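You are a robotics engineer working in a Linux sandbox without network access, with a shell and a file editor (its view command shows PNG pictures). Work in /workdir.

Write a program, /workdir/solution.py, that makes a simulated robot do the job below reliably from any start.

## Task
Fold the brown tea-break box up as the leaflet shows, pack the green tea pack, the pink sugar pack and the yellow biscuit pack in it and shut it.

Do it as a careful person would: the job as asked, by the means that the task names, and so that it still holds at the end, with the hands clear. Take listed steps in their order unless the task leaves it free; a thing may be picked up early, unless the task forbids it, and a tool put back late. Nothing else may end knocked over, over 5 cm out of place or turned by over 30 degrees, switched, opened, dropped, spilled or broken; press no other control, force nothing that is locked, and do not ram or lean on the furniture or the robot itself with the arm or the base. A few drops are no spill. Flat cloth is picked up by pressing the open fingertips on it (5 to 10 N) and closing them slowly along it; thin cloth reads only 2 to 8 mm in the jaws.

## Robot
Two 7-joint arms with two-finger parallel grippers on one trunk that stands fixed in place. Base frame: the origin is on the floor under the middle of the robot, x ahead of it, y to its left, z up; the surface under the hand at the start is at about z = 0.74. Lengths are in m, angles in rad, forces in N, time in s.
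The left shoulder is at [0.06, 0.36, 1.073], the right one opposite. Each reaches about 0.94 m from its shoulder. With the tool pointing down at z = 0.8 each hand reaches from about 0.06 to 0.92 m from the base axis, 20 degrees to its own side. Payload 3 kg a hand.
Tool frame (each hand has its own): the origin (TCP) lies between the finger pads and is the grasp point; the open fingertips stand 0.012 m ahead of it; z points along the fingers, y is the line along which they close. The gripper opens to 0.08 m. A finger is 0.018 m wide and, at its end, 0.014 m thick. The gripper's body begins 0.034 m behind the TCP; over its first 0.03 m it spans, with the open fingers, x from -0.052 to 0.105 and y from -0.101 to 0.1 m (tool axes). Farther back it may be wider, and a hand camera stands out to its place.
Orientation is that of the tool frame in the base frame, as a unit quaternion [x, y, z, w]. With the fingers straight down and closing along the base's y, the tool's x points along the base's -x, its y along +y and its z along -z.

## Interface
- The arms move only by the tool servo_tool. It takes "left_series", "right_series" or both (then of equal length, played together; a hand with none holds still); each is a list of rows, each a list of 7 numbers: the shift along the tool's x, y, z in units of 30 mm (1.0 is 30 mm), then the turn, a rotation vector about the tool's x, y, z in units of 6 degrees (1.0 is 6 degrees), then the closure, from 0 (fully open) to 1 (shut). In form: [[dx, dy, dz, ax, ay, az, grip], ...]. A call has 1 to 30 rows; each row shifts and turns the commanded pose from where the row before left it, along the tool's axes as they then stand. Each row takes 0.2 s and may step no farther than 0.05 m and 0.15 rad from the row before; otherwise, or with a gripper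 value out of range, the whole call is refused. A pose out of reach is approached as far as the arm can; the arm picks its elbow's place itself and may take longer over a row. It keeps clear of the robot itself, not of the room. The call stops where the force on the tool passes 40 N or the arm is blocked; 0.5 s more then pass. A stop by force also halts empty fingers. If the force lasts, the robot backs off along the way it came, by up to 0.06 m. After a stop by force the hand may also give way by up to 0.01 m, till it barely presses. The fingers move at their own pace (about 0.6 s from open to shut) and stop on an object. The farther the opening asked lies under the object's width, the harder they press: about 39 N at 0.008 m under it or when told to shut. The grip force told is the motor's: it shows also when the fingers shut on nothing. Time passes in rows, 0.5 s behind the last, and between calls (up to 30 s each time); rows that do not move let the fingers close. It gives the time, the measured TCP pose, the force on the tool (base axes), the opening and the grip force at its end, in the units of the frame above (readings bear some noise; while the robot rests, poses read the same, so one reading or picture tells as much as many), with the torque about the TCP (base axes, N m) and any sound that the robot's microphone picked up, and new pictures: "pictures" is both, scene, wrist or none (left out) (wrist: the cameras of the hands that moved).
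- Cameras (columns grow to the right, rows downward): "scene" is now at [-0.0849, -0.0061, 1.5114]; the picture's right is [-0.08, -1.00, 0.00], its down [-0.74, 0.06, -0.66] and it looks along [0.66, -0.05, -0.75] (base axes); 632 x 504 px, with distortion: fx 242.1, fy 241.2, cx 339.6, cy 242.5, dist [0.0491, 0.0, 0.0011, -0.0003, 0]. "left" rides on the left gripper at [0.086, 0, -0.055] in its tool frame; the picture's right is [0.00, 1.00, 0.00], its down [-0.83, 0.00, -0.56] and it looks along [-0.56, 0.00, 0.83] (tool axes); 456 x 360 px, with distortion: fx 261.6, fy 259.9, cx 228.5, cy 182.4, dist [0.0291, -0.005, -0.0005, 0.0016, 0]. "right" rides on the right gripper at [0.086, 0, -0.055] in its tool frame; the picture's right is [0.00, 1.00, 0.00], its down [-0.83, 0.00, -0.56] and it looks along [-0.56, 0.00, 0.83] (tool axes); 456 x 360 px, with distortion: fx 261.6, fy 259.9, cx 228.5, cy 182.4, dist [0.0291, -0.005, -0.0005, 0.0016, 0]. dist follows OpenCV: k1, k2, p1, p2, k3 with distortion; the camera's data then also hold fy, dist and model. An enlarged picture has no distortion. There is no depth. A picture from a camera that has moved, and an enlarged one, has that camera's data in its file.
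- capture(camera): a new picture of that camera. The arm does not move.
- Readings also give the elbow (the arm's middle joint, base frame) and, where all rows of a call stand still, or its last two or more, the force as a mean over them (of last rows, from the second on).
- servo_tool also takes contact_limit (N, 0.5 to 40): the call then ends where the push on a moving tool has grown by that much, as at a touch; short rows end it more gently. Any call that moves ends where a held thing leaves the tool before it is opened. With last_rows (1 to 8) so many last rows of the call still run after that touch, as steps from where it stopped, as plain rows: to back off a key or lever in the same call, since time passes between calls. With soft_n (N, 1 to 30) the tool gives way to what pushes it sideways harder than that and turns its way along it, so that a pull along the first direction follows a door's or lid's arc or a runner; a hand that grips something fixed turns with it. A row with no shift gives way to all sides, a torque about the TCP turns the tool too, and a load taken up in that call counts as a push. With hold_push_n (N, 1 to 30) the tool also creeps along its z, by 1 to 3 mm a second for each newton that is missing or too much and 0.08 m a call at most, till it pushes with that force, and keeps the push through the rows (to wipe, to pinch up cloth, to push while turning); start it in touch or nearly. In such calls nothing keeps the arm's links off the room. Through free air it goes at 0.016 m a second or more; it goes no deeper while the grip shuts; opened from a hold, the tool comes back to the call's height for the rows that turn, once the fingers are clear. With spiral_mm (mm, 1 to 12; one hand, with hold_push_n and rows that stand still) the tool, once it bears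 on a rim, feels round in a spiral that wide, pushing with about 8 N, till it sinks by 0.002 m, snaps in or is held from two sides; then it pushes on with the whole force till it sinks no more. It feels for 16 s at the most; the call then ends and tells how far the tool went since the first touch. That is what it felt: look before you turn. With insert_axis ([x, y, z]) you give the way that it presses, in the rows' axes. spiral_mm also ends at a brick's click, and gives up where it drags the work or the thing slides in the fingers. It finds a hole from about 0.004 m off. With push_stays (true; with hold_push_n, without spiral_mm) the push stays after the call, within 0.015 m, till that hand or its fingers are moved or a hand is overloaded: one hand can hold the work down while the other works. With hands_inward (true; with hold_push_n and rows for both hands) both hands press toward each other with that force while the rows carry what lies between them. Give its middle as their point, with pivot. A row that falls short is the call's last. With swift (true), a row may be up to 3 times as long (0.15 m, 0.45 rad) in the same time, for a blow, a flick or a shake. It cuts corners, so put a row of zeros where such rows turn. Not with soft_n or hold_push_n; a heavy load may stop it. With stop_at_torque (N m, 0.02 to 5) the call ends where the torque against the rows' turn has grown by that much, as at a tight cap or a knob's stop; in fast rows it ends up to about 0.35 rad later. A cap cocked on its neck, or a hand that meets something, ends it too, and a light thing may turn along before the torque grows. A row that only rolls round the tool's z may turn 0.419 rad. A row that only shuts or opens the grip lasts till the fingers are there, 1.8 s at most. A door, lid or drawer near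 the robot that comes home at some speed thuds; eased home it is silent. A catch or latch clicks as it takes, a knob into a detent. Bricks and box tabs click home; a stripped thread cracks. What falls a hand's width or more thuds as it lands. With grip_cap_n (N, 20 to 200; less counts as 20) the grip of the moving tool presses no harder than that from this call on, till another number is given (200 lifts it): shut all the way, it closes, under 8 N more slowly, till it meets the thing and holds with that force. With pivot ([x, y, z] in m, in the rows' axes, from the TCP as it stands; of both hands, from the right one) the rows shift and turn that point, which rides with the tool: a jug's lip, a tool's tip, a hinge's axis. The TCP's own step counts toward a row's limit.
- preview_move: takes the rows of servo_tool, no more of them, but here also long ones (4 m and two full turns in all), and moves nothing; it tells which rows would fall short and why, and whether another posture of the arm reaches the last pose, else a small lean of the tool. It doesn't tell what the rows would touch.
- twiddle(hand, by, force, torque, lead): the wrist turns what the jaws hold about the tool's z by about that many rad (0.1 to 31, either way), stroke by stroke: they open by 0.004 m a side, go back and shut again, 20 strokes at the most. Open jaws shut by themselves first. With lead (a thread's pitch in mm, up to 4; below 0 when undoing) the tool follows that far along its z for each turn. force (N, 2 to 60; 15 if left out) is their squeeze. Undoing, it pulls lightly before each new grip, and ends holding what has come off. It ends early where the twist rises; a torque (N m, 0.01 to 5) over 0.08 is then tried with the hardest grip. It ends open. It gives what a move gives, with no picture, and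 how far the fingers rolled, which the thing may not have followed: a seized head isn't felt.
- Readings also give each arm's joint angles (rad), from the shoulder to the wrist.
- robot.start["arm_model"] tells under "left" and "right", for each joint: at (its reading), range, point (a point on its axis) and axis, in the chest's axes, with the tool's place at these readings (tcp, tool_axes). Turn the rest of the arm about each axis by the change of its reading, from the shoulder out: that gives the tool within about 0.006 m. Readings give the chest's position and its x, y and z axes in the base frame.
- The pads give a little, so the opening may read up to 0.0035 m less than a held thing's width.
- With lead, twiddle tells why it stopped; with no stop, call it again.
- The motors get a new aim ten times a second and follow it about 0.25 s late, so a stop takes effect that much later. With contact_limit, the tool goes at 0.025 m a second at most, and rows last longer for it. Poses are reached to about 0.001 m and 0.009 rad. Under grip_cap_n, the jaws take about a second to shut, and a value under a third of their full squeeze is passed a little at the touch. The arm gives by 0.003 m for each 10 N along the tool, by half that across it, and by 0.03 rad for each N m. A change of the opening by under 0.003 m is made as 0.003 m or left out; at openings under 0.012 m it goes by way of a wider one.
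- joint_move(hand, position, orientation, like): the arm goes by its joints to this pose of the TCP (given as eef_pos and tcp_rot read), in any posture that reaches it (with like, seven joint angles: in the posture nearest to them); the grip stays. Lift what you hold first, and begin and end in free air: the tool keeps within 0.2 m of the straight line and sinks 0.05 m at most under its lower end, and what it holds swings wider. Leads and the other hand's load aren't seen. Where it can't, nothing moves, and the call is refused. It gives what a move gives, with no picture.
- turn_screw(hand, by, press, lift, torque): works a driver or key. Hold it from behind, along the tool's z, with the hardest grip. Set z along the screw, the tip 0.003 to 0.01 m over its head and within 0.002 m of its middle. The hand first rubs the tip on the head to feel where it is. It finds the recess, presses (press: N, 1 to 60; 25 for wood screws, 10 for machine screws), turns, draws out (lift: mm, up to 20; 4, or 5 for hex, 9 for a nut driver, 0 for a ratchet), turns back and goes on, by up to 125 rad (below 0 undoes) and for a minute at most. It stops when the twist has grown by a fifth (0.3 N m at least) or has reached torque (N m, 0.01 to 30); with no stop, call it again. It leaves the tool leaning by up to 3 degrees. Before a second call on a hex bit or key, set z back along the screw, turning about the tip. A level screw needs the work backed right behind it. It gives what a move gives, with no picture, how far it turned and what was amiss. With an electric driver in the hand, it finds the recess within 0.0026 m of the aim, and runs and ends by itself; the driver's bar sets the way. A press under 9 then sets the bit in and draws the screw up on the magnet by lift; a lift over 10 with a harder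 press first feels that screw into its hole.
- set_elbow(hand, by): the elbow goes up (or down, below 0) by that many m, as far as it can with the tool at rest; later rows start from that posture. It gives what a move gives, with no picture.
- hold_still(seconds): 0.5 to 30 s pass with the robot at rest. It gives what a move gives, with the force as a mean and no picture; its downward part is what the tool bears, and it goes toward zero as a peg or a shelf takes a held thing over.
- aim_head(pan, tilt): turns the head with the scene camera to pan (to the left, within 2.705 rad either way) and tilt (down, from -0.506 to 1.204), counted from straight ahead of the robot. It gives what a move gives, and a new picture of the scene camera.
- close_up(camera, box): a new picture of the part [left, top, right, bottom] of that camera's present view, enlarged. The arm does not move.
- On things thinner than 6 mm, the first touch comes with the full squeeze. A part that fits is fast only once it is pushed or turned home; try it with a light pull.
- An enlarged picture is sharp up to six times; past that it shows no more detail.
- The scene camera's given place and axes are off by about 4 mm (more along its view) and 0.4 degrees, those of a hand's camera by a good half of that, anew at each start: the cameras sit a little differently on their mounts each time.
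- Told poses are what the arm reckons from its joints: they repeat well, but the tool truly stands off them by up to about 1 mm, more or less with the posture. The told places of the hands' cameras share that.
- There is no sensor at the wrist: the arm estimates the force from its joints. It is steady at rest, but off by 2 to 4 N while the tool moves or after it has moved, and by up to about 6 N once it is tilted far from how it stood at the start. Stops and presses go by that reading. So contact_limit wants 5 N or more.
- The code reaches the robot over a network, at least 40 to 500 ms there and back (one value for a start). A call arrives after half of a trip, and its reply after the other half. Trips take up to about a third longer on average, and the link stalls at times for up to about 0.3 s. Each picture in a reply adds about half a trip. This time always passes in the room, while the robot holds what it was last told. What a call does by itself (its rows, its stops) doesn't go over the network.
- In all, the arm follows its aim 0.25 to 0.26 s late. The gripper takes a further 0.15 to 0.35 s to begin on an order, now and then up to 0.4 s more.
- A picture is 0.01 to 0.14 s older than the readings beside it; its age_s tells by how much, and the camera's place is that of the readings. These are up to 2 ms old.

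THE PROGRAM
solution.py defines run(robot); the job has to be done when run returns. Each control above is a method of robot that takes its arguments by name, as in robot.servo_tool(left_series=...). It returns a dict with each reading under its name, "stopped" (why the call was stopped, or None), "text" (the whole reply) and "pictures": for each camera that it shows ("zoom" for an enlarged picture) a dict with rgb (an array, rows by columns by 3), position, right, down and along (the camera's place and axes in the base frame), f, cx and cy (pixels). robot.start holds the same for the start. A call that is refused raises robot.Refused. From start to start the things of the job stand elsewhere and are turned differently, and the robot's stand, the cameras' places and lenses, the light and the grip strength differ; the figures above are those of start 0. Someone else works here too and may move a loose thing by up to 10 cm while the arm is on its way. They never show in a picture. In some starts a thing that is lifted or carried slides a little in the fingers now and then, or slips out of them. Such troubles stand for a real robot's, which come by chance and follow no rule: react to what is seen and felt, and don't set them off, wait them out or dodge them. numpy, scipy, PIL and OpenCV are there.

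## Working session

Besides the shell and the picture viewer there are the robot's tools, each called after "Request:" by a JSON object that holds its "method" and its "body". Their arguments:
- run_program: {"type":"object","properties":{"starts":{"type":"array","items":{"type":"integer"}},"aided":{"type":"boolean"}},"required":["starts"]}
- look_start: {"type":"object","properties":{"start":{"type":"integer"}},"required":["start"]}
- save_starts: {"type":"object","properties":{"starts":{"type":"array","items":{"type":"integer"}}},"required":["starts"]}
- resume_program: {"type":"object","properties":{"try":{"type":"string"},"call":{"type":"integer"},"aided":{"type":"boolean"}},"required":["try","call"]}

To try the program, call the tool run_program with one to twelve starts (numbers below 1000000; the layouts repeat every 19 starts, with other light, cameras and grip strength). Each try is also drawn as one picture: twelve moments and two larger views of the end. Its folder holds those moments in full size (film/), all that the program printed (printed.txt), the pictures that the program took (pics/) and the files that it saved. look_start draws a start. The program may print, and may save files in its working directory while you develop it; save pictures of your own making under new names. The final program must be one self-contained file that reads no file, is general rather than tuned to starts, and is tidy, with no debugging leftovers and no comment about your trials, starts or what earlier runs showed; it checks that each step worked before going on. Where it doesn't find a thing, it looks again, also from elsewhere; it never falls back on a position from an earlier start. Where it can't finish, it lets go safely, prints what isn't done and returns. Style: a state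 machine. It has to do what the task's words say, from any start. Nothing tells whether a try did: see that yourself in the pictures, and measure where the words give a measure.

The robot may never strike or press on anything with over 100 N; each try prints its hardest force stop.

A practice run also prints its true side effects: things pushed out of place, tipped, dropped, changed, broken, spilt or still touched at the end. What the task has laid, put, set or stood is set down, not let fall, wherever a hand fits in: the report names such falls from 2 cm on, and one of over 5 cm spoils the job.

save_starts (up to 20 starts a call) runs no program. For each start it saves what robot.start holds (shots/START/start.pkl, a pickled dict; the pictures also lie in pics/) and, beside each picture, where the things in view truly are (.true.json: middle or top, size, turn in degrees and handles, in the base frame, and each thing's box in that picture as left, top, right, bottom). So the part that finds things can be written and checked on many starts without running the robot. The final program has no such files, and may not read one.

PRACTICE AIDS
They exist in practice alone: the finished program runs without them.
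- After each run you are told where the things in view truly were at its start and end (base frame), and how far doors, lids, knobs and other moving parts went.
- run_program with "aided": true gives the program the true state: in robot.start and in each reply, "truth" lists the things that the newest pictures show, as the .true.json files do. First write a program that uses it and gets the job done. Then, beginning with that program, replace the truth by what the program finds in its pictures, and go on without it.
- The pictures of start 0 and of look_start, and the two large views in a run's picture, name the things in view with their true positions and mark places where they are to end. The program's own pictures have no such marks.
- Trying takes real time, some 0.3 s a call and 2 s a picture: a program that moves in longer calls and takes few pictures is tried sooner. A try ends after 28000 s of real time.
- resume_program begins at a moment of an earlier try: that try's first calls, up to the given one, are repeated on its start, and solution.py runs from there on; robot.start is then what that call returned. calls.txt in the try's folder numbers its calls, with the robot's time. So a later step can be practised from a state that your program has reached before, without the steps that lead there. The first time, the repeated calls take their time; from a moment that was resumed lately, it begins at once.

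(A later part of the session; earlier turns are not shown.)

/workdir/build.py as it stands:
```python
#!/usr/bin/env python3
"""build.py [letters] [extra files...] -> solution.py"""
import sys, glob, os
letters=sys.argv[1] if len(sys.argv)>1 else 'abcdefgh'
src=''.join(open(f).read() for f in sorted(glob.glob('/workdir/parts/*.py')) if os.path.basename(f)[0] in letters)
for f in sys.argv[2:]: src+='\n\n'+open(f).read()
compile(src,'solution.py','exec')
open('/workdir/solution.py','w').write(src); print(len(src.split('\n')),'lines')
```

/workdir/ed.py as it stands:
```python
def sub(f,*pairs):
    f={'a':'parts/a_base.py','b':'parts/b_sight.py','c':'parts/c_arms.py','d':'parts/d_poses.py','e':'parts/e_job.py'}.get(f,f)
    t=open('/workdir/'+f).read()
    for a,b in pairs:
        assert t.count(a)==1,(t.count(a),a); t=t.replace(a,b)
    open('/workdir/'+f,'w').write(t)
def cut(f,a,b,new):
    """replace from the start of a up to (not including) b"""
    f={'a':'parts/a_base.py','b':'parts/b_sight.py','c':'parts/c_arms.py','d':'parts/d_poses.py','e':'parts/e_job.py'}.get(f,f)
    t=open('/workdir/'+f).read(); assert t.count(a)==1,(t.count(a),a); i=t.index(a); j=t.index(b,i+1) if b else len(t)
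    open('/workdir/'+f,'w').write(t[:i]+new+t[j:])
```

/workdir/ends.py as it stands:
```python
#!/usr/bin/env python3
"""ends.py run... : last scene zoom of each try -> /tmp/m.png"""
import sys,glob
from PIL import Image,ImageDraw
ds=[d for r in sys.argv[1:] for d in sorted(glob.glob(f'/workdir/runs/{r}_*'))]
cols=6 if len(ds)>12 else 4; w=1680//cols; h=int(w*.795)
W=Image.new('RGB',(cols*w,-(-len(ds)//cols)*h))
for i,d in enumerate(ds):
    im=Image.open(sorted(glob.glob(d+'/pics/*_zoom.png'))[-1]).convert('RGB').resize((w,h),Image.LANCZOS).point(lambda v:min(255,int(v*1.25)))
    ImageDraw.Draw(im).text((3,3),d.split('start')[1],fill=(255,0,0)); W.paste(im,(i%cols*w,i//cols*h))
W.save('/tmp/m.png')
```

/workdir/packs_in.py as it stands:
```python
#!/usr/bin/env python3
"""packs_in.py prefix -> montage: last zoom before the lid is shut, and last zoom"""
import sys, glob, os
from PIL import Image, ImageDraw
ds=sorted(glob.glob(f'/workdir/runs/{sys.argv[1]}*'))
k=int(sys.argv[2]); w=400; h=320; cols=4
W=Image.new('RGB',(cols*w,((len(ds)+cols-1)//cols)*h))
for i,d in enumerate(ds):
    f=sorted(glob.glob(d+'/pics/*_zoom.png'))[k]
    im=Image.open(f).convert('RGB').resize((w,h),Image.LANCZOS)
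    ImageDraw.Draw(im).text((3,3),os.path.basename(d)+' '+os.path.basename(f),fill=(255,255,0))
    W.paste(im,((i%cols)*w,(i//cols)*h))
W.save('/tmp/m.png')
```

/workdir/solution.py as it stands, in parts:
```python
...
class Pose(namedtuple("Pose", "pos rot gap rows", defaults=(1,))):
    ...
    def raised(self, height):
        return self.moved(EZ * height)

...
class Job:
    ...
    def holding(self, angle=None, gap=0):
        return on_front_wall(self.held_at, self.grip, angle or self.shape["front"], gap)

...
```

```bash
cd /workdir && python3 - <<'E'
from ed import sub
sub('e',('self.holding().raised(-16), 6, speed=14)','self.holding().raised(-16), 6, speed=7)'))
E
./build.py abcde && cp solution.py versions/v6.py; awk 'length>120' solution.py | wc -l; diff versions/v4.py solution.py; ./ends.py 126; cp /tmp/m.png /tmp/a.png; ./packs_in.py 126 -3; python3 -c "
from PIL import Image
a=Image.open('/tmp/a.png').resize((1200,714));b=Image.open('/tmp/m.png').resize((1200,720))
M=Image.new('RGB',(1200,1434));M.paste(b,(0,0));M.paste(a,(0,720));M.save('/tmp/m.png')"
```

```text
1907 lines
0
688a689,690
>             if stopped:
>                 queues = self.queues(queues, speed, spin)
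928,929c930,937
< def can_grip(grip, tall, low, margin):
<     """Whether the gripper's body is clear of what is tall, and its open fingertips of what is low."""
---
> def leeway(side, pose, tall):
>     """How far the gripper's body is from what is tall, and the arm from being folded up or stretched out."""
>     reach = np.linalg.norm(pose.backed(200).pos[:2] - SHOULDER[side])
>     return min(tall.clearance(pose.world(GRIPPER)), reach - 305, 775 - reach)
> 
> 
> def can_grip(side, grip, tall, low, margin):
>     """Whether the hand has leeway, and its open fingertips are clear of what is low."""
931c939
<     return min(tall.clearance(grip.world(GRIPPER)), low.clearance(grip.world(tips))) > margin
---
>     return min(leeway(side, grip, tall), low.clearance(grip.world(tips))) > margin
937c945
<     if can_grip(grip, tall, low, 5):
---
>     if can_grip(side, grip, tall, low, 5):
944c952
<         if (can_grip(grip.moved(path[-1]), tall, low, 22)
---
>         if (can_grip(side, grip.moved(path[-1]), tall, low, 22)
946c954
<             rooms = [min(tall.clearance(np.vstack(path[:, None] + press.world(GRIPPER))), 20) for press in presses]
---
>             rooms = [min(20, *(leeway(side, press.moved(shift), tall) for shift in path)) for press in presses]
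1027c1035
<     for x, y, yaw in product(range(360, 800, 10), range(190, 460, 10), (0, 90, place.yaw)):
---
>     for x, y, yaw in product(range(390, 800, 10), range(190, 460, 10), (0, 90, place.yaw)):
1306c1314
<         touched = self.arms.gap(side) > 1.2 and self.arms.feel(side, self.holding().raised(-16), 6, speed=14)
---
>         touched = self.arms.gap(side) > 1.2 and self.arms.feel(side, self.holding().raised(-16), 6, speed=7)
1491c1499
<         """Find a pack, and slide it into the open if it is hemmed in; gives the hand for it and its place."""
---
>         """Find a pack, and slide it free if it is hemmed in or hard to reach; gives a hand and its place."""
```

View /tmp/m.png

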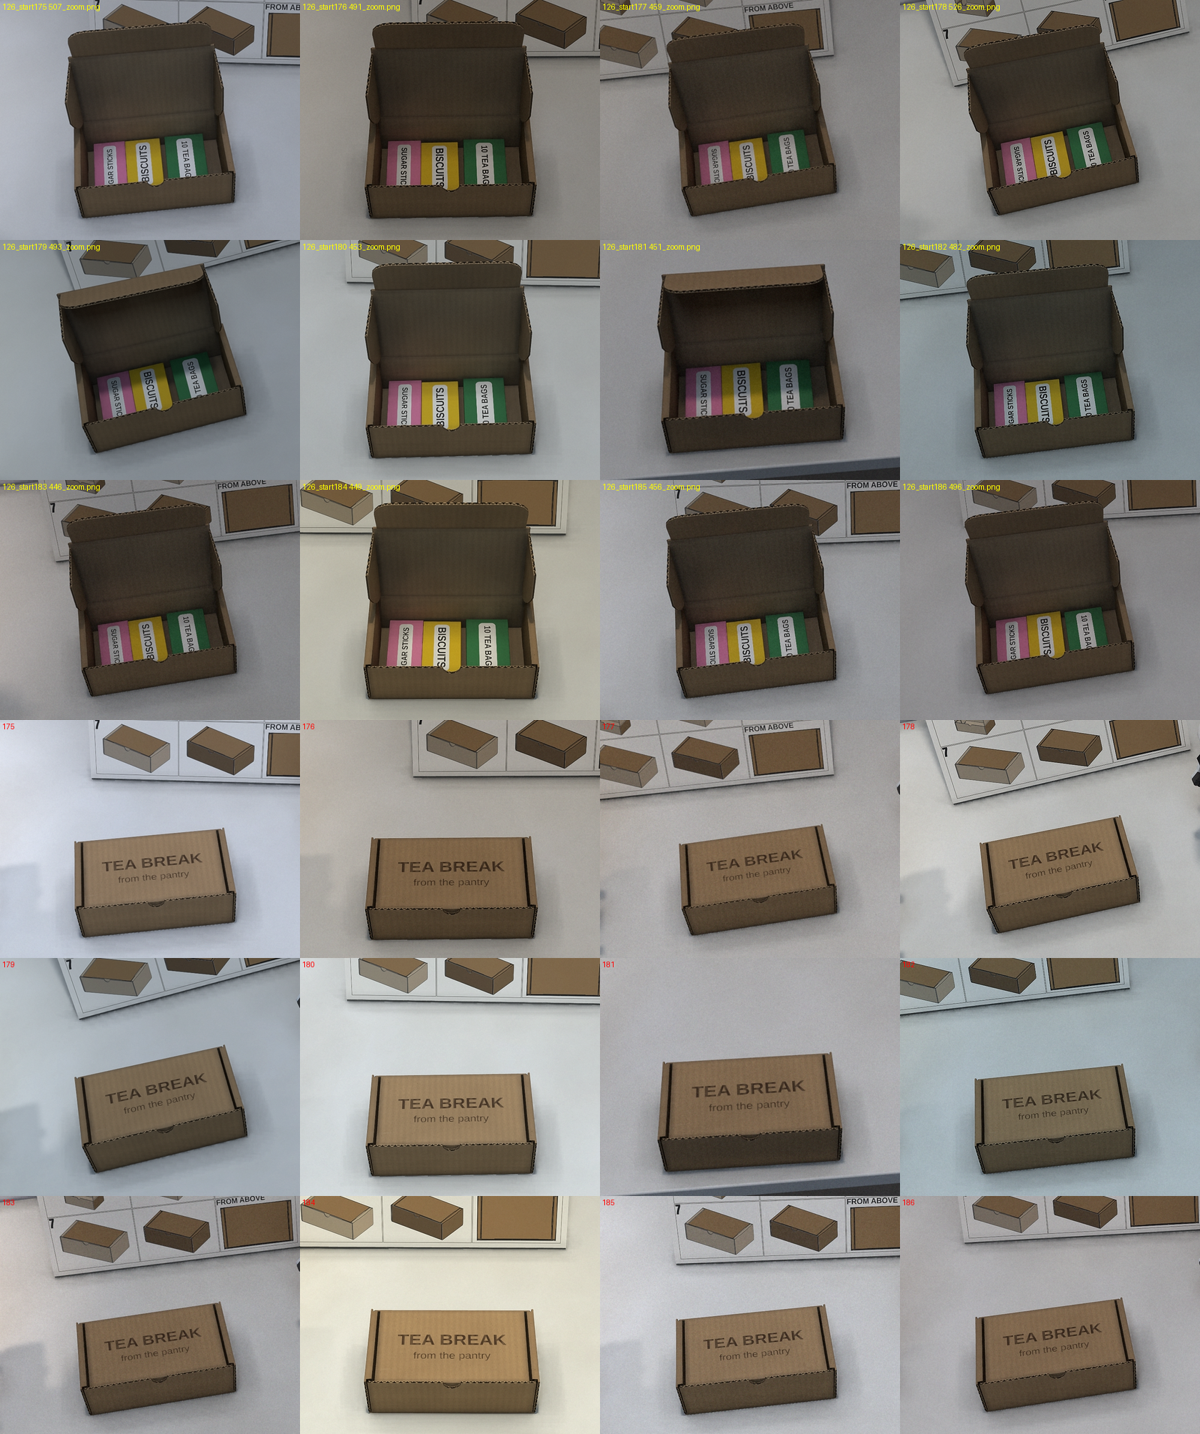

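```bash
cd /workdir && cmp solution.py versions/v6.py
```

```text
(no output)
```

Request:
{"method": "run_program", "body": {"starts": [187,188,189,190,191,192,193,194,195,196,197,198]}}

```text
start 187: the program ran to its end; ended at 880 s after 506 calls; force stops 0; side effects: none; picture: runs/128_start187/film.png
truly, at the start (base frame, m): brown tea-break box middle [0.512, -0.163, 0.741], turned 42.0 degrees; green tea pack middle [0.652, 0.211, 0.749], turned -67.0 degrees; brown tea-break box inside top [0.509, -0.16, 0.743], turned 42.0 degrees; pink sugar pack middle [0.743, -0.332, 0.748], turned -61.0 degrees; yellow biscuit pack middle [0.517, -0.418, 0.749], turned 47.0 degrees; brown tea-break box right back ear middle [0.547, -0.013, 0.741], turned to 0.0 degrees (shut 90.0, open 0.0); brown tea-break box right lid wing middle [0.478, 0.048, 0.741], turned to 0.0 degrees (shut 90.0, open 0.0); brown tea-break box right outer wall middle [0.613, -0.074, 0.741], turned to -0.0 degrees (shut 90.0, open 0.0); brown tea-break box right wall top middle [0.639, -0.051, 0.741], turned to 0.0 degrees (shut 90.0, open 0.0); brown tea-break box right inner wall middle [0.664, -0.028, 0.741], turned to 0.0 degrees (shut 90.0, open 0.0); brown tea-break box back wall middle [0.452, -0.096, 0.741], turned to -0.0 degrees (shut 90.0, open 0.0); brown tea-break box lid middle [0.393, -0.029, 0.741], turned to -0.0 degrees (shut 90.0, open 0.0); brown tea-break box left inner wall middle [0.359, -0.299, 0.741], turned to 0.0 degrees (shut 90.0, open 0.0); brown tea-break box tuck flap middle [0.336, 0.035, 0.741], turned to -0.0 degrees (shut 90.0, open 0.0); brown tea-break box right front ear middle [0.665, -0.146, 0.741], turned to -0.0 degrees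 (shut 90.0, open 0.0); brown tea-break box left wall top middle [0.385, -0.276, 0.741], turned to -0.0 degrees (shut 90.0, open 0.0)
truly, at the end (base frame, m): brown tea-break box middle [0.523, 0.0, 0.741], turned -91.0 degrees; thumb nut middle [0.575, 0.52, 0.747], turned -90.0 degrees; cup sign middle [0.666, 0.515, 0.795], turned -90.0 degrees; thumb nut middle [0.575, 0.6, 0.747], turned -90.0 degrees; brown tea-break box right wall top middle [0.522, -0.1, 0.805], turned to 83.1 degrees (shut 90.0, open 0.0); brown tea-break box left wall top middle [0.525, 0.1, 0.805], turned to 82.3 degrees (shut 90.0, open 0.0); brown tea-break box right outer wall middle [0.522, -0.104, 0.773], turned to 89.6 degrees (shut 90.0, open 0.0); brown tea-break box left outer wall middle [0.525, 0.103, 0.773], turned to 89.6 degrees (shut 90.0, open 0.0); brown tea-break box right inner wall middle [0.522, -0.097, 0.774], turned to 96.2 degrees (shut 90.0, open 0.0); brown tea-break box left inner wall middle [0.525, 0.096, 0.774], turned to 97.0 degrees (shut 90.0, open 0.0); brown tea-break box right lid wing middle [0.523, -0.093, 0.779], turned to 89.1 degrees (shut 90.0, open 0.0); brown tea-break box left lid wing middle [0.525, 0.092, 0.779], turned to 89.1 degrees (shut 90.0, open 0.0); strainer middle [0.665, 0.615, 0.752], turned -90.0 degrees; brown tea-break box lid middle [0.524, 0.0, 0.802], turned to 91.4 degrees (shut 90.0, open 0.0); brown tea-break box front wall middle [0.464, 0.001, 0.773], turned to 89.3 degrees (shut 90.0, open 0.0)
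truly, parts that move: brown tea-break box right back ear turns from 90 (shut) to 0 (open) degrees: 0 at the start, -73.8 to 148.1 on the way, 89.5 at the end; brown tea-break box right lid wing turns from 90 (shut) to 0 (open) degrees: 0 at the start, 0 to 144.6 on the way, 89.1 at the end; brown tea-break box right outer wall turns from 90 (shut) to 0 (open) degrees: -0 at the start, -1.3 to 90.4 on the way, 89.6 at the end; brown tea-break box right wall top turns from 90 (shut) to 0 (open) degrees: 0 at the start, 0 to 99.2 on the way, 83.1 at the end; brown tea-break box right inner wall turns from 90 (shut) to 0 (open) degrees: 0 at the start, 0 to 106.8 on the way, 96.2 at the end; brown tea-break box back wall turns from 90 (shut) to 0 (open) degrees: -0 at the start, -0 to 160.9 on the way, 90.9 at the end; brown tea-break box lid turns from 90 (shut) to 0 (open) degrees: -0 at the start, -26.2 to 91.4 on the way, 91.4 at the end; brown tea-break box left inner wall turns from 90 (shut) to 0 (open) degrees: 0 at the start, -0.2 to 109.9 on the way, 97 at the end
Trying to make room for folding: the green pack was moved.
Trying to lay the three packs in the box: the green pack slipped out of the fingers.
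The box is folded, packed and shut.

start 188: the program ran to its end; ended at 836 s after 432 calls; force stops 0; side effects: none; picture: runs/128_start188/film.png
truly, at the start (base frame, m): brown tea-break box middle [0.382, 0.026, 0.741], turned -92.0 degrees; green tea pack middle [0.502, 0.293, 0.749], turned -153.0 degrees; brown tea-break box inside top [0.386, 0.026, 0.743], turned -92.0 degrees; pink sugar pack middle [0.486, -0.276, 0.748], turned -145.0 degrees; yellow biscuit pack middle [0.618, -0.251, 0.749], turned -9.0 degrees; brown tea-break box left lid wing middle [0.566, 0.135, 0.741], turned to 0.0 degrees (shut 90.0, open 0.0); brown tea-break box left back ear middle [0.475, 0.149, 0.741], turned to 0.0 degrees (shut 90.0, open 0.0); brown tea-break box lid middle [0.561, 0.02, 0.741], turned to -0.0 degrees (shut 90.0, open 0.0); brown tea-break box tuck flap middle [0.646, 0.017, 0.741], turned to -0.0 degrees (shut 90.0, open 0.0); brown tea-break box left wall top middle [0.388, 0.196, 0.741], turned to 0.0 degrees (shut 90.0, open 0.0); brown tea-break box back wall middle [0.472, 0.023, 0.741], turned to -0.0 degrees (shut 90.0, open 0.0); brown tea-break box left inner wall middle [0.389, 0.23, 0.741], turned to 0.0 degrees (shut 90.0, open 0.0); brown tea-break box left outer wall middle [0.386, 0.161, 0.741], turned to -0.0 degrees (shut 90.0, open 0.0); brown tea-break box right lid wing middle [0.558, -0.096, 0.741], turned to 0.0 degrees (shut 90.0, open 0.0); brown tea-break box right back ear middle [0.467, -0.103, 0.741], turned to 0.0 degrees (shut 90.0, open 0.0); brown tea-break box right inner wall middle [0.375, -0.178, 0.741], turned to 0.0 degrees (shut 90.0, open 0.0)
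truly, at the end (base frame, m): brown tea-break box middle [0.501, -0.001, 0.741], turned -91.0 degrees; cup sign middle [0.566, 0.515, 0.795], turned -90.0 degrees; thumb nut middle [0.475, 0.52, 0.747], turned -90.0 degrees; thumb nut middle [0.475, 0.6, 0.747], turned -90.0 degrees; drain funnel middle [0.665, 0.515, 0.778], turned -90.0 degrees; strainer middle [0.565, 0.615, 0.752], turned -90.0 degrees; brown tea-break box right wall top middle [0.499, -0.101, 0.805], turned to 83.7 degrees (shut 90.0, open 0.0); brown tea-break box left wall top middle [0.502, 0.099, 0.805], turned to 85.3 degrees (shut 90.0, open 0.0); drain bottle middle [0.665, 0.615, 0.8], turned -90.0 degrees; brown tea-break box right outer wall middle [0.499, -0.104, 0.773], turned to 89.6 degrees (shut 90.0, open 0.0); brown tea-break box left outer wall middle [0.503, 0.103, 0.773], turned to 89.6 degrees (shut 90.0, open 0.0); brown tea-break box right inner wall middle [0.499, -0.097, 0.774], turned to 95.6 degrees (shut 90.0, open 0.0); brown tea-break box right lid wing middle [0.5, -0.093, 0.779], turned to 89.1 degrees (shut 90.0, open 0.0); brown tea-break box left inner wall middle [0.502, 0.096, 0.774], turned to 94.1 degrees (shut 90.0, open 0.0); brown tea-break box left lid wing middle [0.503, 0.091, 0.779], turned to 89.1 degrees (shut 90.0, open 0.0); brown tea-break box lid middle [0.501, -0.001, 0.802], turned to 91.1 degrees (shut 90.0, open 0.0)
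truly, parts that move: brown tea-break box left lid wing turns from 90 (shut) to 0 (open) degrees: 0 at the start, 0 to 139.8 on the way, 89.1 at the end; brown tea-break box left back ear turns from 90 (shut) to 0 (open) degrees: 0 at the start, -70.2 to 145.8 on the way, 89.5 at the end; brown tea-break box lid turns from 90 (shut) to 0 (open) degrees: -0 at the start, -26.5 to 91.1 on the way, 91.1 at the end; brown tea-break box tuck flap turns from 90 (shut) to 0 (open) degrees: -0 at the start, -0.4 to 117.5 on the way, 88.5 at the end; brown tea-break box left wall top turns from 90 (shut) to 0 (open) degrees: 0 at the start, -0.7 to 98.7 on the way, 85.3 at the end; brown tea-break box back wall turns from 90 (shut) to 0 (open) degrees: -0 at the start, -0 to 159.7 on the way, 91.2 at the end; brown tea-break box left inner wall turns from 90 (shut) to 0 (open) degrees: 0 at the start, -0.3 to 106.7 on the way, 94.1 at the end; brown tea-break box left outer wall turns from 90 (shut) to 0 (open) degrees: -0 at the start, -1.5 to 90.4 on the way, 89.6 at the end
The box is folded, packed and shut.

start 189: the program ran to its end; ended at 761 s after 426 calls; force stops 0; side effects: none; picture: runs/128_start189/film.png
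truly, at the start (base frame, m): brown tea-break box middle [0.567, 0.023, 0.741], turned -106.0 degrees; green tea pack middle [0.753, 0.263, 0.749], turned -86.0 degrees; brown tea-break box inside top [0.571, 0.022, 0.743], turned -106.0 degrees; pink sugar pack middle [0.767, -0.323, 0.748], turned 16.0 degrees; yellow biscuit pack middle [0.54, -0.338, 0.749], turned 170.0 degrees; brown tea-break box left inner wall middle [0.622, 0.219, 0.741], turned to 0.0 degrees (shut 90.0, open 0.0); brown tea-break box left wall top middle [0.613, 0.186, 0.741], turned to 0.0 degrees (shut 90.0, open 0.0); brown tea-break box right inner wall middle [0.512, -0.174, 0.741], turned to 0.0 degrees (shut 90.0, open 0.0); brown tea-break box left outer wall middle [0.603, 0.153, 0.741], turned to -0.0 degrees (shut 90.0, open 0.0); brown tea-break box left front ear middle [0.515, 0.168, 0.741], turned to -0.0 degrees (shut 90.0, open 0.0); brown tea-break box right back ear middle [0.619, -0.123, 0.741], turned to 0.0 degrees (shut 90.0, open 0.0); brown tea-break box right wall top middle [0.521, -0.141, 0.741], turned to 0.0 degrees (shut 90.0, open 0.0); brown tea-break box right lid wing middle [0.709, -0.137, 0.741], turned to 0.0 degrees (shut 90.0, open 0.0); brown tea-break box left back ear middle [0.687, 0.12, 0.741], turned to 0.0 degrees (shut 90.0, open 0.0); brown tea-break box right outer wall middle [0.53, -0.107, 0.741], turned to -0.0 degrees (shut 90.0, open 0.0); brown tea-break box front wall middle [0.48, 0.047, 0.741], turned to 0.0 degrees (shut 90.0, open 0.0)
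truly, at the end (base frame, m): brown tea-break box middle [0.525, 0.001, 0.741], turned -91.0 degrees; thumb nut middle [0.675, 0.52, 0.747], turned -90.0 degrees; brown tea-break box left wall top middle [0.526, 0.101, 0.805], turned to 82.6 degrees (shut 90.0, open 0.0); brown tea-break box right wall top middle [0.524, -0.099, 0.805], turned to 85.0 degrees (shut 90.0, open 0.0); brown tea-break box left front ear middle [0.493, 0.101, 0.772], turned to 89.5 degrees (shut 90.0, open 0.0); brown tea-break box left outer wall middle [0.526, 0.104, 0.773], turned to 89.6 degrees (shut 90.0, open 0.0); brown tea-break box right outer wall middle [0.524, -0.103, 0.773], turned to 89.6 degrees (shut 90.0, open 0.0); brown tea-break box left inner wall middle [0.526, 0.097, 0.774], turned to 96.7 degrees (shut 90.0, open 0.0); brown tea-break box right inner wall middle [0.524, -0.095, 0.774], turned to 94.3 degrees (shut 90.0, open 0.0); brown tea-break box left lid wing middle [0.527, 0.093, 0.779], turned to 89.1 degrees (shut 90.0, open 0.0); brown tea-break box right lid wing middle [0.525, -0.091, 0.779], turned to 89.1 degrees (shut 90.0, open 0.0); thumb nut middle [0.675, 0.6, 0.747], turned -90.0 degrees; brown tea-break box lid middle [0.526, 0.001, 0.802], turned to 91.5 degrees (shut 90.0, open 0.0); brown tea-break box front wall middle [0.466, 0.001, 0.773], turned to 89.3 degrees (shut 90.0, open 0.0)
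truly, parts that move: brown tea-break box left inner wall turns from 90 (shut) to 0 (open) degrees: 0 at the start, -0.2 to 110.1 on the way, 96.7 at the end; brown tea-break box left wall top turns from 90 (shut) to 0 (open) degrees: 0 at the start, -0.6 to 98.6 on the way, 82.6 at the end; brown tea-break box right inner wall turns from 90 (shut) to 0 (open) degrees: 0 at the start, 0 to 101.1 on the way, 94.3 at the end; brown tea-break box left outer wall turns from 90 (shut) to 0 (open) degrees: -0 at the start, -1.2 to 90.4 on the way, 89.6 at the end; brown tea-break box left front ear turns from 90 (shut) to 0 (open) degrees: -0 at the start, -0 to 154.1 on the way, 89.5 at the end; brown tea-break box right back ear turns from 90 (shut) to 0 (open) degrees: 0 at the start, -73.3 to 146.2 on the way, 89.5 at the end; brown tea-break box right wall top turns from 90 (shut) to 0 (open) degrees: 0 at the start, 0 to 99.2 on the way, 85 at the end; brown tea-break box right lid wing turns from 90 (shut) to 0 (open) degrees: 0 at the start, 0 to 145 on the way, 89.1 at the end
The box is folded, packed and shut.

start 190: the program ran to its end; ended at 806 s after 435 calls; force stops 0; side effects: none; picture: runs/128_start190/film.png
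truly, at the start (base frame, m): brown tea-break box middle [0.573, 0.054, 0.741], turned -91.0 degrees; green tea pack middle [0.779, 0.271, 0.749], turned 152.0 degrees; brown tea-break box inside top [0.577, 0.054, 0.743], turned -91.0 degrees; pink sugar pack middle [0.674, -0.353, 0.748], turned 28.0 degrees; yellow biscuit pack middle [0.517, -0.256, 0.749], turned -128.0 degrees; brown tea-break box right inner wall middle [0.57, -0.15, 0.741], turned to 0.0 degrees (shut 90.0, open 0.0); brown tea-break box right wall top middle [0.57, -0.116, 0.741], turned to 0.0 degrees (shut 90.0, open 0.0); brown tea-break box right front ear middle [0.482, -0.071, 0.741], turned to -0.0 degrees (shut 90.0, open 0.0); brown tea-break box left outer wall middle [0.575, 0.189, 0.741], turned to -0.0 degrees (shut 90.0, open 0.0); brown tea-break box right outer wall middle [0.571, -0.081, 0.741], turned to -0.0 degrees (shut 90.0, open 0.0); brown tea-break box left wall top middle [0.576, 0.224, 0.741], turned to 0.0 degrees (shut 90.0, open 0.0); brown tea-break box left inner wall middle [0.576, 0.258, 0.741], turned to 0.0 degrees (shut 90.0, open 0.0); brown tea-break box left front ear middle [0.486, 0.181, 0.741], turned to -0.0 degrees (shut 90.0, open 0.0); brown tea-break box left back ear middle [0.664, 0.178, 0.741], turned to 0.0 degrees (shut 90.0, open 0.0); brown tea-break box front wall middle [0.483, 0.055, 0.741], turned to 0.0 degrees (shut 90.0, open 0.0); brown tea-break box right back ear middle [0.66, -0.074, 0.741], turned to 0.0 degrees (shut 90.0, open 0.0)
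truly, at the end (base frame, m): brown tea-break box middle [0.525, 0.001, 0.741], turned -90.0 degrees; thumb nut middle [0.675, 0.52, 0.747], turned -90.0 degrees; brown tea-break box left wall top middle [0.524, 0.101, 0.805], turned to 81.0 degrees (shut 90.0, open 0.0); brown tea-break box right wall top middle [0.525, -0.099, 0.805], turned to 81.2 degrees (shut 90.0, open 0.0); brown tea-break box left outer wall middle [0.524, 0.104, 0.773], turned to 89.6 degrees (shut 90.0, open 0.0); brown tea-break box right outer wall middle [0.525, -0.103, 0.773], turned to 89.6 degrees (shut 90.0, open 0.0); brown tea-break box left inner wall middle [0.524, 0.097, 0.775], turned to 98.2 degrees (shut 90.0, open 0.0); brown tea-break box left lid wing middle [0.525, 0.093, 0.779], turned to 89.1 degrees (shut 90.0, open 0.0); brown tea-break box right inner wall middle [0.525, -0.095, 0.775], turned to 98.0 degrees (shut 90.0, open 0.0); brown tea-break box right lid wing middle [0.526, -0.091, 0.779], turned to 89.1 degrees (shut 90.0, open 0.0); thumb nut middle [0.675, 0.6, 0.747], turned -90.0 degrees; brown tea-break box lid middle [0.525, 0.001, 0.802], turned to 91.4 degrees (shut 90.0, open 0.0)
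truly, parts that move: brown tea-break box right inner wall turns from 90 (shut) to 0 (open) degrees: 0 at the start, 0 to 106.6 on the way, 98 at the end; brown tea-break box right wall top turns from 90 (shut) to 0 (open) degrees: 0 at the start, 0 to 98 on the way, 81.2 at the end; brown tea-break box right front ear turns from 90 (shut) to 0 (open) degrees: -0 at the start, -0 to 150.8 on the way, 89.5 at the end; brown tea-break box left outer wall turns from 90 (shut) to 0 (open) degrees: -0 at the start, -1.8 to 90.4 on the way, 89.6 at the end; brown tea-break box right outer wall turns from 90 (shut) to 0 (open) degrees: -0 at the start, -0.9 to 90.4 on the way, 89.6 at the end; brown tea-break box left wall top turns from 90 (shut) to 0 (open) degrees: 0 at the start, -0.6 to 98.1 on the way, 81 at the end; brown tea-break box left inner wall turns from 90 (shut) to 0 (open) degrees: 0 at the start, -0.2 to 110.3 on the way, 98.2 at the end; brown tea-break box left front ear turns from 90 (shut) to 0 (open) degrees: -0 at the start, -0 to 155.9 on the way, 89.5 at the end
The box is folded, packed and shut.

start 191: the program ran to its end; ended at 788 s after 465 calls; force stops 0; side effects: none; picture: runs/128_start191/film.png
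truly, at the start (base frame, m): brown tea-break box middle [0.456, 0.022, 0.741], turned -88.0 degrees; green tea pack middle [0.764, 0.262, 0.749], turned 165.0 degrees; brown tea-break box inside top [0.46, 0.022, 0.743], turned -88.0 degrees; pink sugar pack middle [0.527, -0.311, 0.748], turned -104.0 degrees; yellow biscuit pack middle [0.62, -0.225, 0.749], turned 92.0 degrees; brown tea-break box left lid wing middle [0.633, 0.142, 0.741], turned to 0.0 degrees (shut 90.0, open 0.0); brown tea-break box left back ear middle [0.541, 0.15, 0.741], turned to 0.0 degrees (shut 90.0, open 0.0); brown tea-break box left wall top middle [0.451, 0.191, 0.741], turned to 0.0 degrees (shut 90.0, open 0.0); brown tea-break box left outer wall middle [0.452, 0.157, 0.741], turned to -0.0 degrees (shut 90.0, open 0.0); brown tea-break box left inner wall middle [0.45, 0.226, 0.741], turned to 0.0 degrees (shut 90.0, open 0.0); brown tea-break box lid middle [0.635, 0.027, 0.741], turned to -0.0 degrees (shut 90.0, open 0.0); brown tea-break box back wall middle [0.547, 0.024, 0.741], turned to -0.0 degrees (shut 90.0, open 0.0); brown tea-break box tuck flap middle [0.721, 0.029, 0.741], turned to -0.0 degrees (shut 90.0, open 0.0); brown tea-break box left front ear middle [0.363, 0.145, 0.741], turned to -0.0 degrees (shut 90.0, open 0.0); brown tea-break box right back ear middle [0.549, -0.102, 0.741], turned to 0.0 degrees (shut 90.0, open 0.0); brown tea-break box right inner wall middle [0.462, -0.182, 0.741], turned to 0.0 degrees (shut 90.0, open 0.0)
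truly, at the end (base frame, m): brown tea-break box middle [0.525, 0.002, 0.741], turned -91.0 degrees; thumb nut middle [0.575, 0.52, 0.747], turned -90.0 degrees; cup sign middle [0.666, 0.515, 0.795], turned -90.0 degrees; thumb nut middle [0.575, 0.6, 0.747], turned -90.0 degrees; brown tea-break box left wall top middle [0.527, 0.102, 0.805], turned to 81.3 degrees (shut 90.0, open 0.0); brown tea-break box right wall top middle [0.524, -0.098, 0.804], turned to 91.7 degrees (shut 90.0, open 0.0); brown tea-break box left front ear middle [0.494, 0.102, 0.772], turned to 89.5 degrees (shut 90.0, open 0.0); brown tea-break box left outer wall middle [0.527, 0.105, 0.773], turned to 89.6 degrees (shut 90.0, open 0.0); brown tea-break box right front ear middle [0.491, -0.098, 0.772], turned to 89.5 degrees (shut 90.0, open 0.0); brown tea-break box right outer wall middle [0.524, -0.102, 0.773], turned to 89.6 degrees (shut 90.0, open 0.0); brown tea-break box left inner wall middle [0.527, 0.098, 0.775], turned to 97.9 degrees (shut 90.0, open 0.0); brown tea-break box left lid wing middle [0.527, 0.094, 0.779], turned to 89.1 degrees (shut 90.0, open 0.0); brown tea-break box right inner wall middle [0.524, -0.095, 0.773], turned to 87.7 degrees (shut 90.0, open 0.0); brown tea-break box right lid wing middle [0.525, -0.091, 0.779], turned to 89.0 degrees (shut 90.0, open 0.0); strainer middle [0.665, 0.615, 0.752], turned -90.0 degrees; brown tea-break box lid middle [0.526, 0.002, 0.802], turned to 91.2 degrees (shut 90.0, open 0.0)
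truly, parts that move: brown tea-break box left lid wing turns from 90 (shut) to 0 (open) degrees: 0 at the start, 0 to 142.5 on the way, 89.1 at the end; brown tea-break box left back ear turns from 90 (shut) to 0 (open) degrees: 0 at the start, -70.3 to 144.3 on the way, 89.5 at the end; brown tea-break box left wall top turns from 90 (shut) to 0 (open) degrees: 0 at the start, -0.6 to 97.7 on the way, 81.3 at the end; brown tea-break box left outer wall turns from 90 (shut) to 0 (open) degrees: -0 at the start, -1.5 to 90.4 on the way, 89.6 at the end; brown tea-break box left inner wall turns from 90 (shut) to 0 (open) degrees: 0 at the start, -0.2 to 109.8 on the way, 97.9 at the end; brown tea-break box lid turns from 90 (shut) to 0 (open) degrees: -0 at the start, -26.8 to 91.2 on the way, 91.2 at the end; brown tea-break box back wall turns from 90 (shut) to 0 (open) degrees: -0 at the start, -0 to 159.8 on the way, 91.1 at the end; brown tea-break box tuck flap turns from 90 (shut) to 0 (open) degrees: -0 at the start, -1.3 to 118.8 on the way, 88.4 at the end
Trying to lay the three packs in the box: the pink pack was moved.
The box is folded, packed and shut.

start 192: the program ran to its end; ended at 756 s after 434 calls; force stops 0; side effects: none; picture: runs/128_start192/film.png
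truly, at the start (base frame, m): brown tea-break box middle [0.526, -0.035, 0.741], turned 116.0 degrees; green tea pack middle [0.789, 0.237, 0.749], turned 81.0 degrees; brown tea-break box inside top [0.522, -0.037, 0.743], turned 116.0 degrees; pink sugar pack middle [0.643, -0.342, 0.748], turned 58.0 degrees; yellow biscuit pack middle [0.472, -0.311, 0.749], turned 63.0 degrees; brown tea-break box right front ear middle [0.551, 0.117, 0.741], turned to -0.0 degrees (shut 90.0, open 0.0); brown tea-break box left lid wing middle [0.414, -0.217, 0.741], turned to 0.0 degrees (shut 90.0, open 0.0); brown tea-break box front wall middle [0.607, 0.004, 0.741], turned to 0.0 degrees (shut 90.0, open 0.0); brown tea-break box left back ear middle [0.5, -0.187, 0.741], turned to 0.0 degrees (shut 90.0, open 0.0); brown tea-break box right outer wall middle [0.467, 0.087, 0.741], turned to -0.0 degrees (shut 90.0, open 0.0); brown tea-break box right wall top middle [0.451, 0.118, 0.741], turned to 0.0 degrees (shut 90.0, open 0.0); brown tea-break box lid middle [0.364, -0.113, 0.741], turned to -0.0 degrees (shut 90.0, open 0.0); brown tea-break box right inner wall middle [0.437, 0.149, 0.741], turned to 0.0 degrees (shut 90.0, open 0.0); brown tea-break box left wall top middle [0.6, -0.188, 0.741], turned to 0.0 degrees (shut 90.0, open 0.0); brown tea-break box left inner wall middle [0.615, -0.219, 0.741], turned to 0.0 degrees (shut 90.0, open 0.0); brown tea-break box left outer wall middle [0.584, -0.156, 0.741], turned to -0.0 degrees (shut 90.0, open 0.0)
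truly, at the end (base frame, m): brown tea-break box middle [0.526, 0.0, 0.741], turned -90.0 degrees; thumb nut middle [0.575, 0.42, 0.747], turned -90.0 degrees; thumb nut middle [0.575, 0.5, 0.747], turned -90.0 degrees; cup sign middle [0.666, 0.415, 0.795], turned -90.0 degrees; strainer middle [0.665, 0.515, 0.752], turned -90.0 degrees; brown tea-break box left wall top middle [0.525, 0.1, 0.805], turned to 81.3 degrees (shut 90.0, open 0.0); brown tea-break box right wall top middle [0.526, -0.1, 0.805], turned to 80.7 degrees (shut 90.0, open 0.0); brown tea-break box left front ear middle [0.492, 0.1, 0.772], turned to 89.5 degrees (shut 90.0, open 0.0); brown tea-break box left outer wall middle [0.525, 0.104, 0.773], turned to 89.6 degrees (shut 90.0, open 0.0); brown tea-break box right outer wall middle [0.526, -0.103, 0.773], turned to 89.6 degrees (shut 90.0, open 0.0); drain funnel middle [0.765, 0.415, 0.778], turned -90.0 degrees; brown tea-break box left inner wall middle [0.525, 0.097, 0.775], turned to 98.0 degrees (shut 90.0, open 0.0); brown tea-break box right inner wall middle [0.526, -0.096, 0.775], turned to 98.5 degrees (shut 90.0, open 0.0); brown tea-break box left lid wing middle [0.526, 0.093, 0.779], turned to 89.1 degrees (shut 90.0, open 0.0); brown tea-break box right lid wing middle [0.527, -0.092, 0.779], turned to 89.1 degrees (shut 90.0, open 0.0); top plate middle [0.595, 0.75, 0.761], turned -90.0 degrees
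truly, parts that move: brown tea-break box right front ear turns from 90 (shut) to 0 (open) degrees: -0 at the start, -0 to 153.8 on the way, 89.5 at the end; brown tea-break box left lid wing turns from 90 (shut) to 0 (open) degrees: 0 at the start, 0 to 145.1 on the way, 89.1 at the end; brown tea-break box front wall turns from 90 (shut) to 0 (open) degrees: 0 at the start, 0 to 119.6 on the way, 89.3 at the end; brown tea-break box left back ear turns from 90 (shut) to 0 (open) degrees: 0 at the start, -73.3 to 143.9 on the way, 89.5 at the end; brown tea-break box right outer wall turns from 90 (shut) to 0 (open) degrees: -0 at the start, -1.5 to 90.4 on the way, 89.6 at the end; brown tea-break box right wall top turns from 90 (shut) to 0 (open) degrees: 0 at the start, 0 to 98.1 on the way, 80.7 at the end; brown tea-break box lid turns from 90 (shut) to 0 (open) degrees: -0 at the start, -27.6 to 91.5 on the way, 91.5 at the end; brown tea-break box right inner wall turns from 90 (shut) to 0 (open) degrees: 0 at the start, 0 to 110.1 on the way, 98.5 at the end
The box is folded, packed and shut.

start 193: the program ran to its end; ended at 748 s after 433 calls; force stops 0; side effects: none; picture: runs/128_start193/film.png
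truly, at the start (base frame, m): brown tea-break box middle [0.419, -0.13, 0.741], turned -73.0 degrees; green tea pack middle [0.444, 0.196, 0.749], turned -1.0 degrees; brown tea-break box inside top [0.423, -0.129, 0.743], turned -73.0 degrees; pink sugar pack middle [0.538, -0.447, 0.748], turned 158.0 degrees; yellow biscuit pack middle [0.374, -0.449, 0.749], turned 27.0 degrees; brown tea-break box left back ear middle [0.468, 0.017, 0.741], turned to 0.0 degrees (shut 90.0, open 0.0); brown tea-break box left lid wing middle [0.559, 0.032, 0.741], turned to 0.0 degrees (shut 90.0, open 0.0); brown tea-break box left outer wall middle [0.38, 0.0, 0.741], turned to -0.0 degrees (shut 90.0, open 0.0); brown tea-break box left wall top middle [0.371, 0.033, 0.741], turned to 0.0 degrees (shut 90.0, open 0.0); brown tea-break box left inner wall middle [0.361, 0.066, 0.741], turned to 0.0 degrees (shut 90.0, open 0.0); brown tea-break box back wall middle [0.506, -0.104, 0.741], turned to -0.0 degrees (shut 90.0, open 0.0); brown tea-break box right inner wall middle [0.477, -0.325, 0.741], turned to 0.0 degrees (shut 90.0, open 0.0); brown tea-break box lid middle [0.591, -0.079, 0.741], turned to -0.0 degrees (shut 90.0, open 0.0); brown tea-break box right wall top middle [0.467, -0.293, 0.741], turned to 0.0 degrees (shut 90.0, open 0.0); brown tea-break box right front ear middle [0.369, -0.276, 0.741], turned to -0.0 degrees (shut 90.0, open 0.0); brown tea-break box left front ear middle [0.297, -0.034, 0.741], turned to -0.0 degrees (shut 90.0, open 0.0)
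truly, at the end (base frame, m): brown tea-break box middle [0.527, 0.001, 0.741], turned -91.0 degrees; thumb nut middle [0.525, 0.42, 0.747], turned -90.0 degrees; cup sign middle [0.616, 0.415, 0.795], turned -90.0 degrees; thumb nut middle [0.525, 0.5, 0.747], turned -90.0 degrees; strainer middle [0.615, 0.515, 0.752], turned -90.0 degrees; drain funnel middle [0.715, 0.415, 0.778], turned -90.0 degrees; drain bottle middle [0.715, 0.515, 0.8], turned -90.0 degrees; brown tea-break box left wall top middle [0.528, 0.101, 0.805], turned to 83.1 degrees (shut 90.0, open 0.0); brown tea-break box right wall top middle [0.526, -0.099, 0.805], turned to 81.5 degrees (shut 90.0, open 0.0); brown tea-break box left outer wall middle [0.528, 0.105, 0.773], turned to 89.6 degrees (shut 90.0, open 0.0); brown tea-break box right outer wall middle [0.526, -0.102, 0.773], turned to 89.6 degrees (shut 90.0, open 0.0); brown tea-break box left inner wall middle [0.528, 0.097, 0.774], turned to 96.2 degrees (shut 90.0, open 0.0); brown tea-break box left lid wing middle [0.529, 0.093, 0.779], turned to 89.1 degrees (shut 90.0, open 0.0); brown tea-break box right inner wall middle [0.526, -0.095, 0.775], turned to 97.8 degrees (shut 90.0, open 0.0); brown tea-break box right lid wing middle [0.527, -0.091, 0.779], turned to 89.1 degrees (shut 90.0, open 0.0); top plate middle [0.545, 0.75, 0.761], turned -90.0 degrees
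truly, parts that move: brown tea-break box left back ear turns from 90 (shut) to 0 (open) degrees: 0 at the start, -73.4 to 142.7 on the way, 89.5 at the end; brown tea-break box left lid wing turns from 90 (shut) to 0 (open) degrees: 0 at the start, 0 to 142.3 on the way, 89.1 at the end; brown tea-break box left outer wall turns from 90 (shut) to 0 (open) degrees: -0 at the start, -1.8 to 90.4 on the way, 89.6 at the end; brown tea-break box left wall top turns from 90 (shut) to 0 (open) degrees: 0 at the start, -0.7 to 97.8 on the way, 83.1 at the end; brown tea-break box left inner wall turns from 90 (shut) to 0 (open) degrees: 0 at the start, -0.2 to 110 on the way, 96.2 at the end; brown tea-break box back wall turns from 90 (shut) to 0 (open) degrees: -0 at the start, -0 to 160.8 on the way, 90.9 at the end; brown tea-break box right inner wall turns from 90 (shut) to 0 (open) degrees: 0 at the start, 0 to 106.8 on the way, 97.8 at the end; brown tea-break box lid turns from 90 (shut) to 0 (open) degrees: -0 at the start, -24.6 to 91.4 on the way, 91.4 at the end
The box is folded, packed and shut.

start 194: the program ran to its end; ended at 847 s after 450 calls; force stops 1, the hardest at 40 N; side effects: none; picture: runs/128_start194/film.png
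truly, at the start (base frame, m): brown tea-break box middle [0.442, -0.063, 0.741], turned -64.0 degrees; green tea pack middle [0.605, 0.24, 0.749], turned 82.0 degrees; brown tea-break box inside top [0.446, -0.061, 0.743], turned -64.0 degrees; pink sugar pack middle [0.526, -0.414, 0.748], turned 31.0 degrees; yellow biscuit pack middle [0.403, -0.355, 0.749], turned -42.0 degrees; brown tea-break box left back ear middle [0.468, 0.09, 0.741], turned to 0.0 degrees (shut 90.0, open 0.0); brown tea-break box left lid wing middle [0.555, 0.119, 0.741], turned to 0.0 degrees (shut 90.0, open 0.0); brown tea-break box right inner wall middle [0.53, -0.247, 0.741], turned to 0.0 degrees (shut 90.0, open 0.0); brown tea-break box right wall top middle [0.516, -0.216, 0.741], turned to 0.0 degrees (shut 90.0, open 0.0); brown tea-break box left outer wall middle [0.384, 0.059, 0.741], turned to -0.0 degrees (shut 90.0, open 0.0); brown tea-break box left wall top middle [0.369, 0.09, 0.741], turned to 0.0 degrees (shut 90.0, open 0.0); brown tea-break box left inner wall middle [0.354, 0.121, 0.741], turned to 0.0 degrees (shut 90.0, open 0.0); brown tea-break box back wall middle [0.524, -0.023, 0.741], turned to -0.0 degrees (shut 90.0, open 0.0); brown tea-break box lid middle [0.604, 0.015, 0.741], turned to -0.0 degrees (shut 90.0, open 0.0); brown tea-break box right outer wall middle [0.501, -0.184, 0.741], turned to -0.0 degrees (shut 90.0, open 0.0); brown tea-break box right front ear middle [0.416, -0.215, 0.741], turned to -0.0 degrees (shut 90.0, open 0.0)
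truly, at the end (base frame, m): brown tea-break box middle [0.525, 0.001, 0.741], turned -91.0 degrees; thumb nut middle [0.525, 0.47, 0.747], turned -90.0 degrees; cup sign middle [0.616, 0.465, 0.795], turned -90.0 degrees; thumb nut middle [0.525, 0.55, 0.747], turned -90.0 degrees; strainer middle [0.615, 0.565, 0.752], turned -90.0 degrees; drain funnel middle [0.715, 0.465, 0.778], turned -90.0 degrees; brown tea-break box left wall top middle [0.527, 0.101, 0.805], turned to 83.4 degrees (shut 90.0, open 0.0); brown tea-break box right wall top middle [0.523, -0.1, 0.805], turned to 88.0 degrees (shut 90.0, open 0.0); drain bottle middle [0.715, 0.565, 0.8], turned -90.0 degrees; brown tea-break box left outer wall middle [0.527, 0.104, 0.773], turned to 89.6 degrees (shut 90.0, open 0.0); brown tea-break box right outer wall middle [0.523, -0.103, 0.773], turned to 89.6 degrees (shut 90.0, open 0.0); brown tea-break box left inner wall middle [0.526, 0.097, 0.774], turned to 95.9 degrees (shut 90.0, open 0.0); brown tea-break box right inner wall middle [0.524, -0.096, 0.774], turned to 91.3 degrees (shut 90.0, open 0.0); brown tea-break box left lid wing middle [0.527, 0.093, 0.779], turned to 89.1 degrees (shut 90.0, open 0.0); brown tea-break box right lid wing middle [0.525, -0.092, 0.779], turned to 89.1 degrees (shut 90.0, open 0.0); brown tea-break box lid middle [0.526, 0.001, 0.802], turned to 91.5 degrees (shut 90.0, open 0.0)
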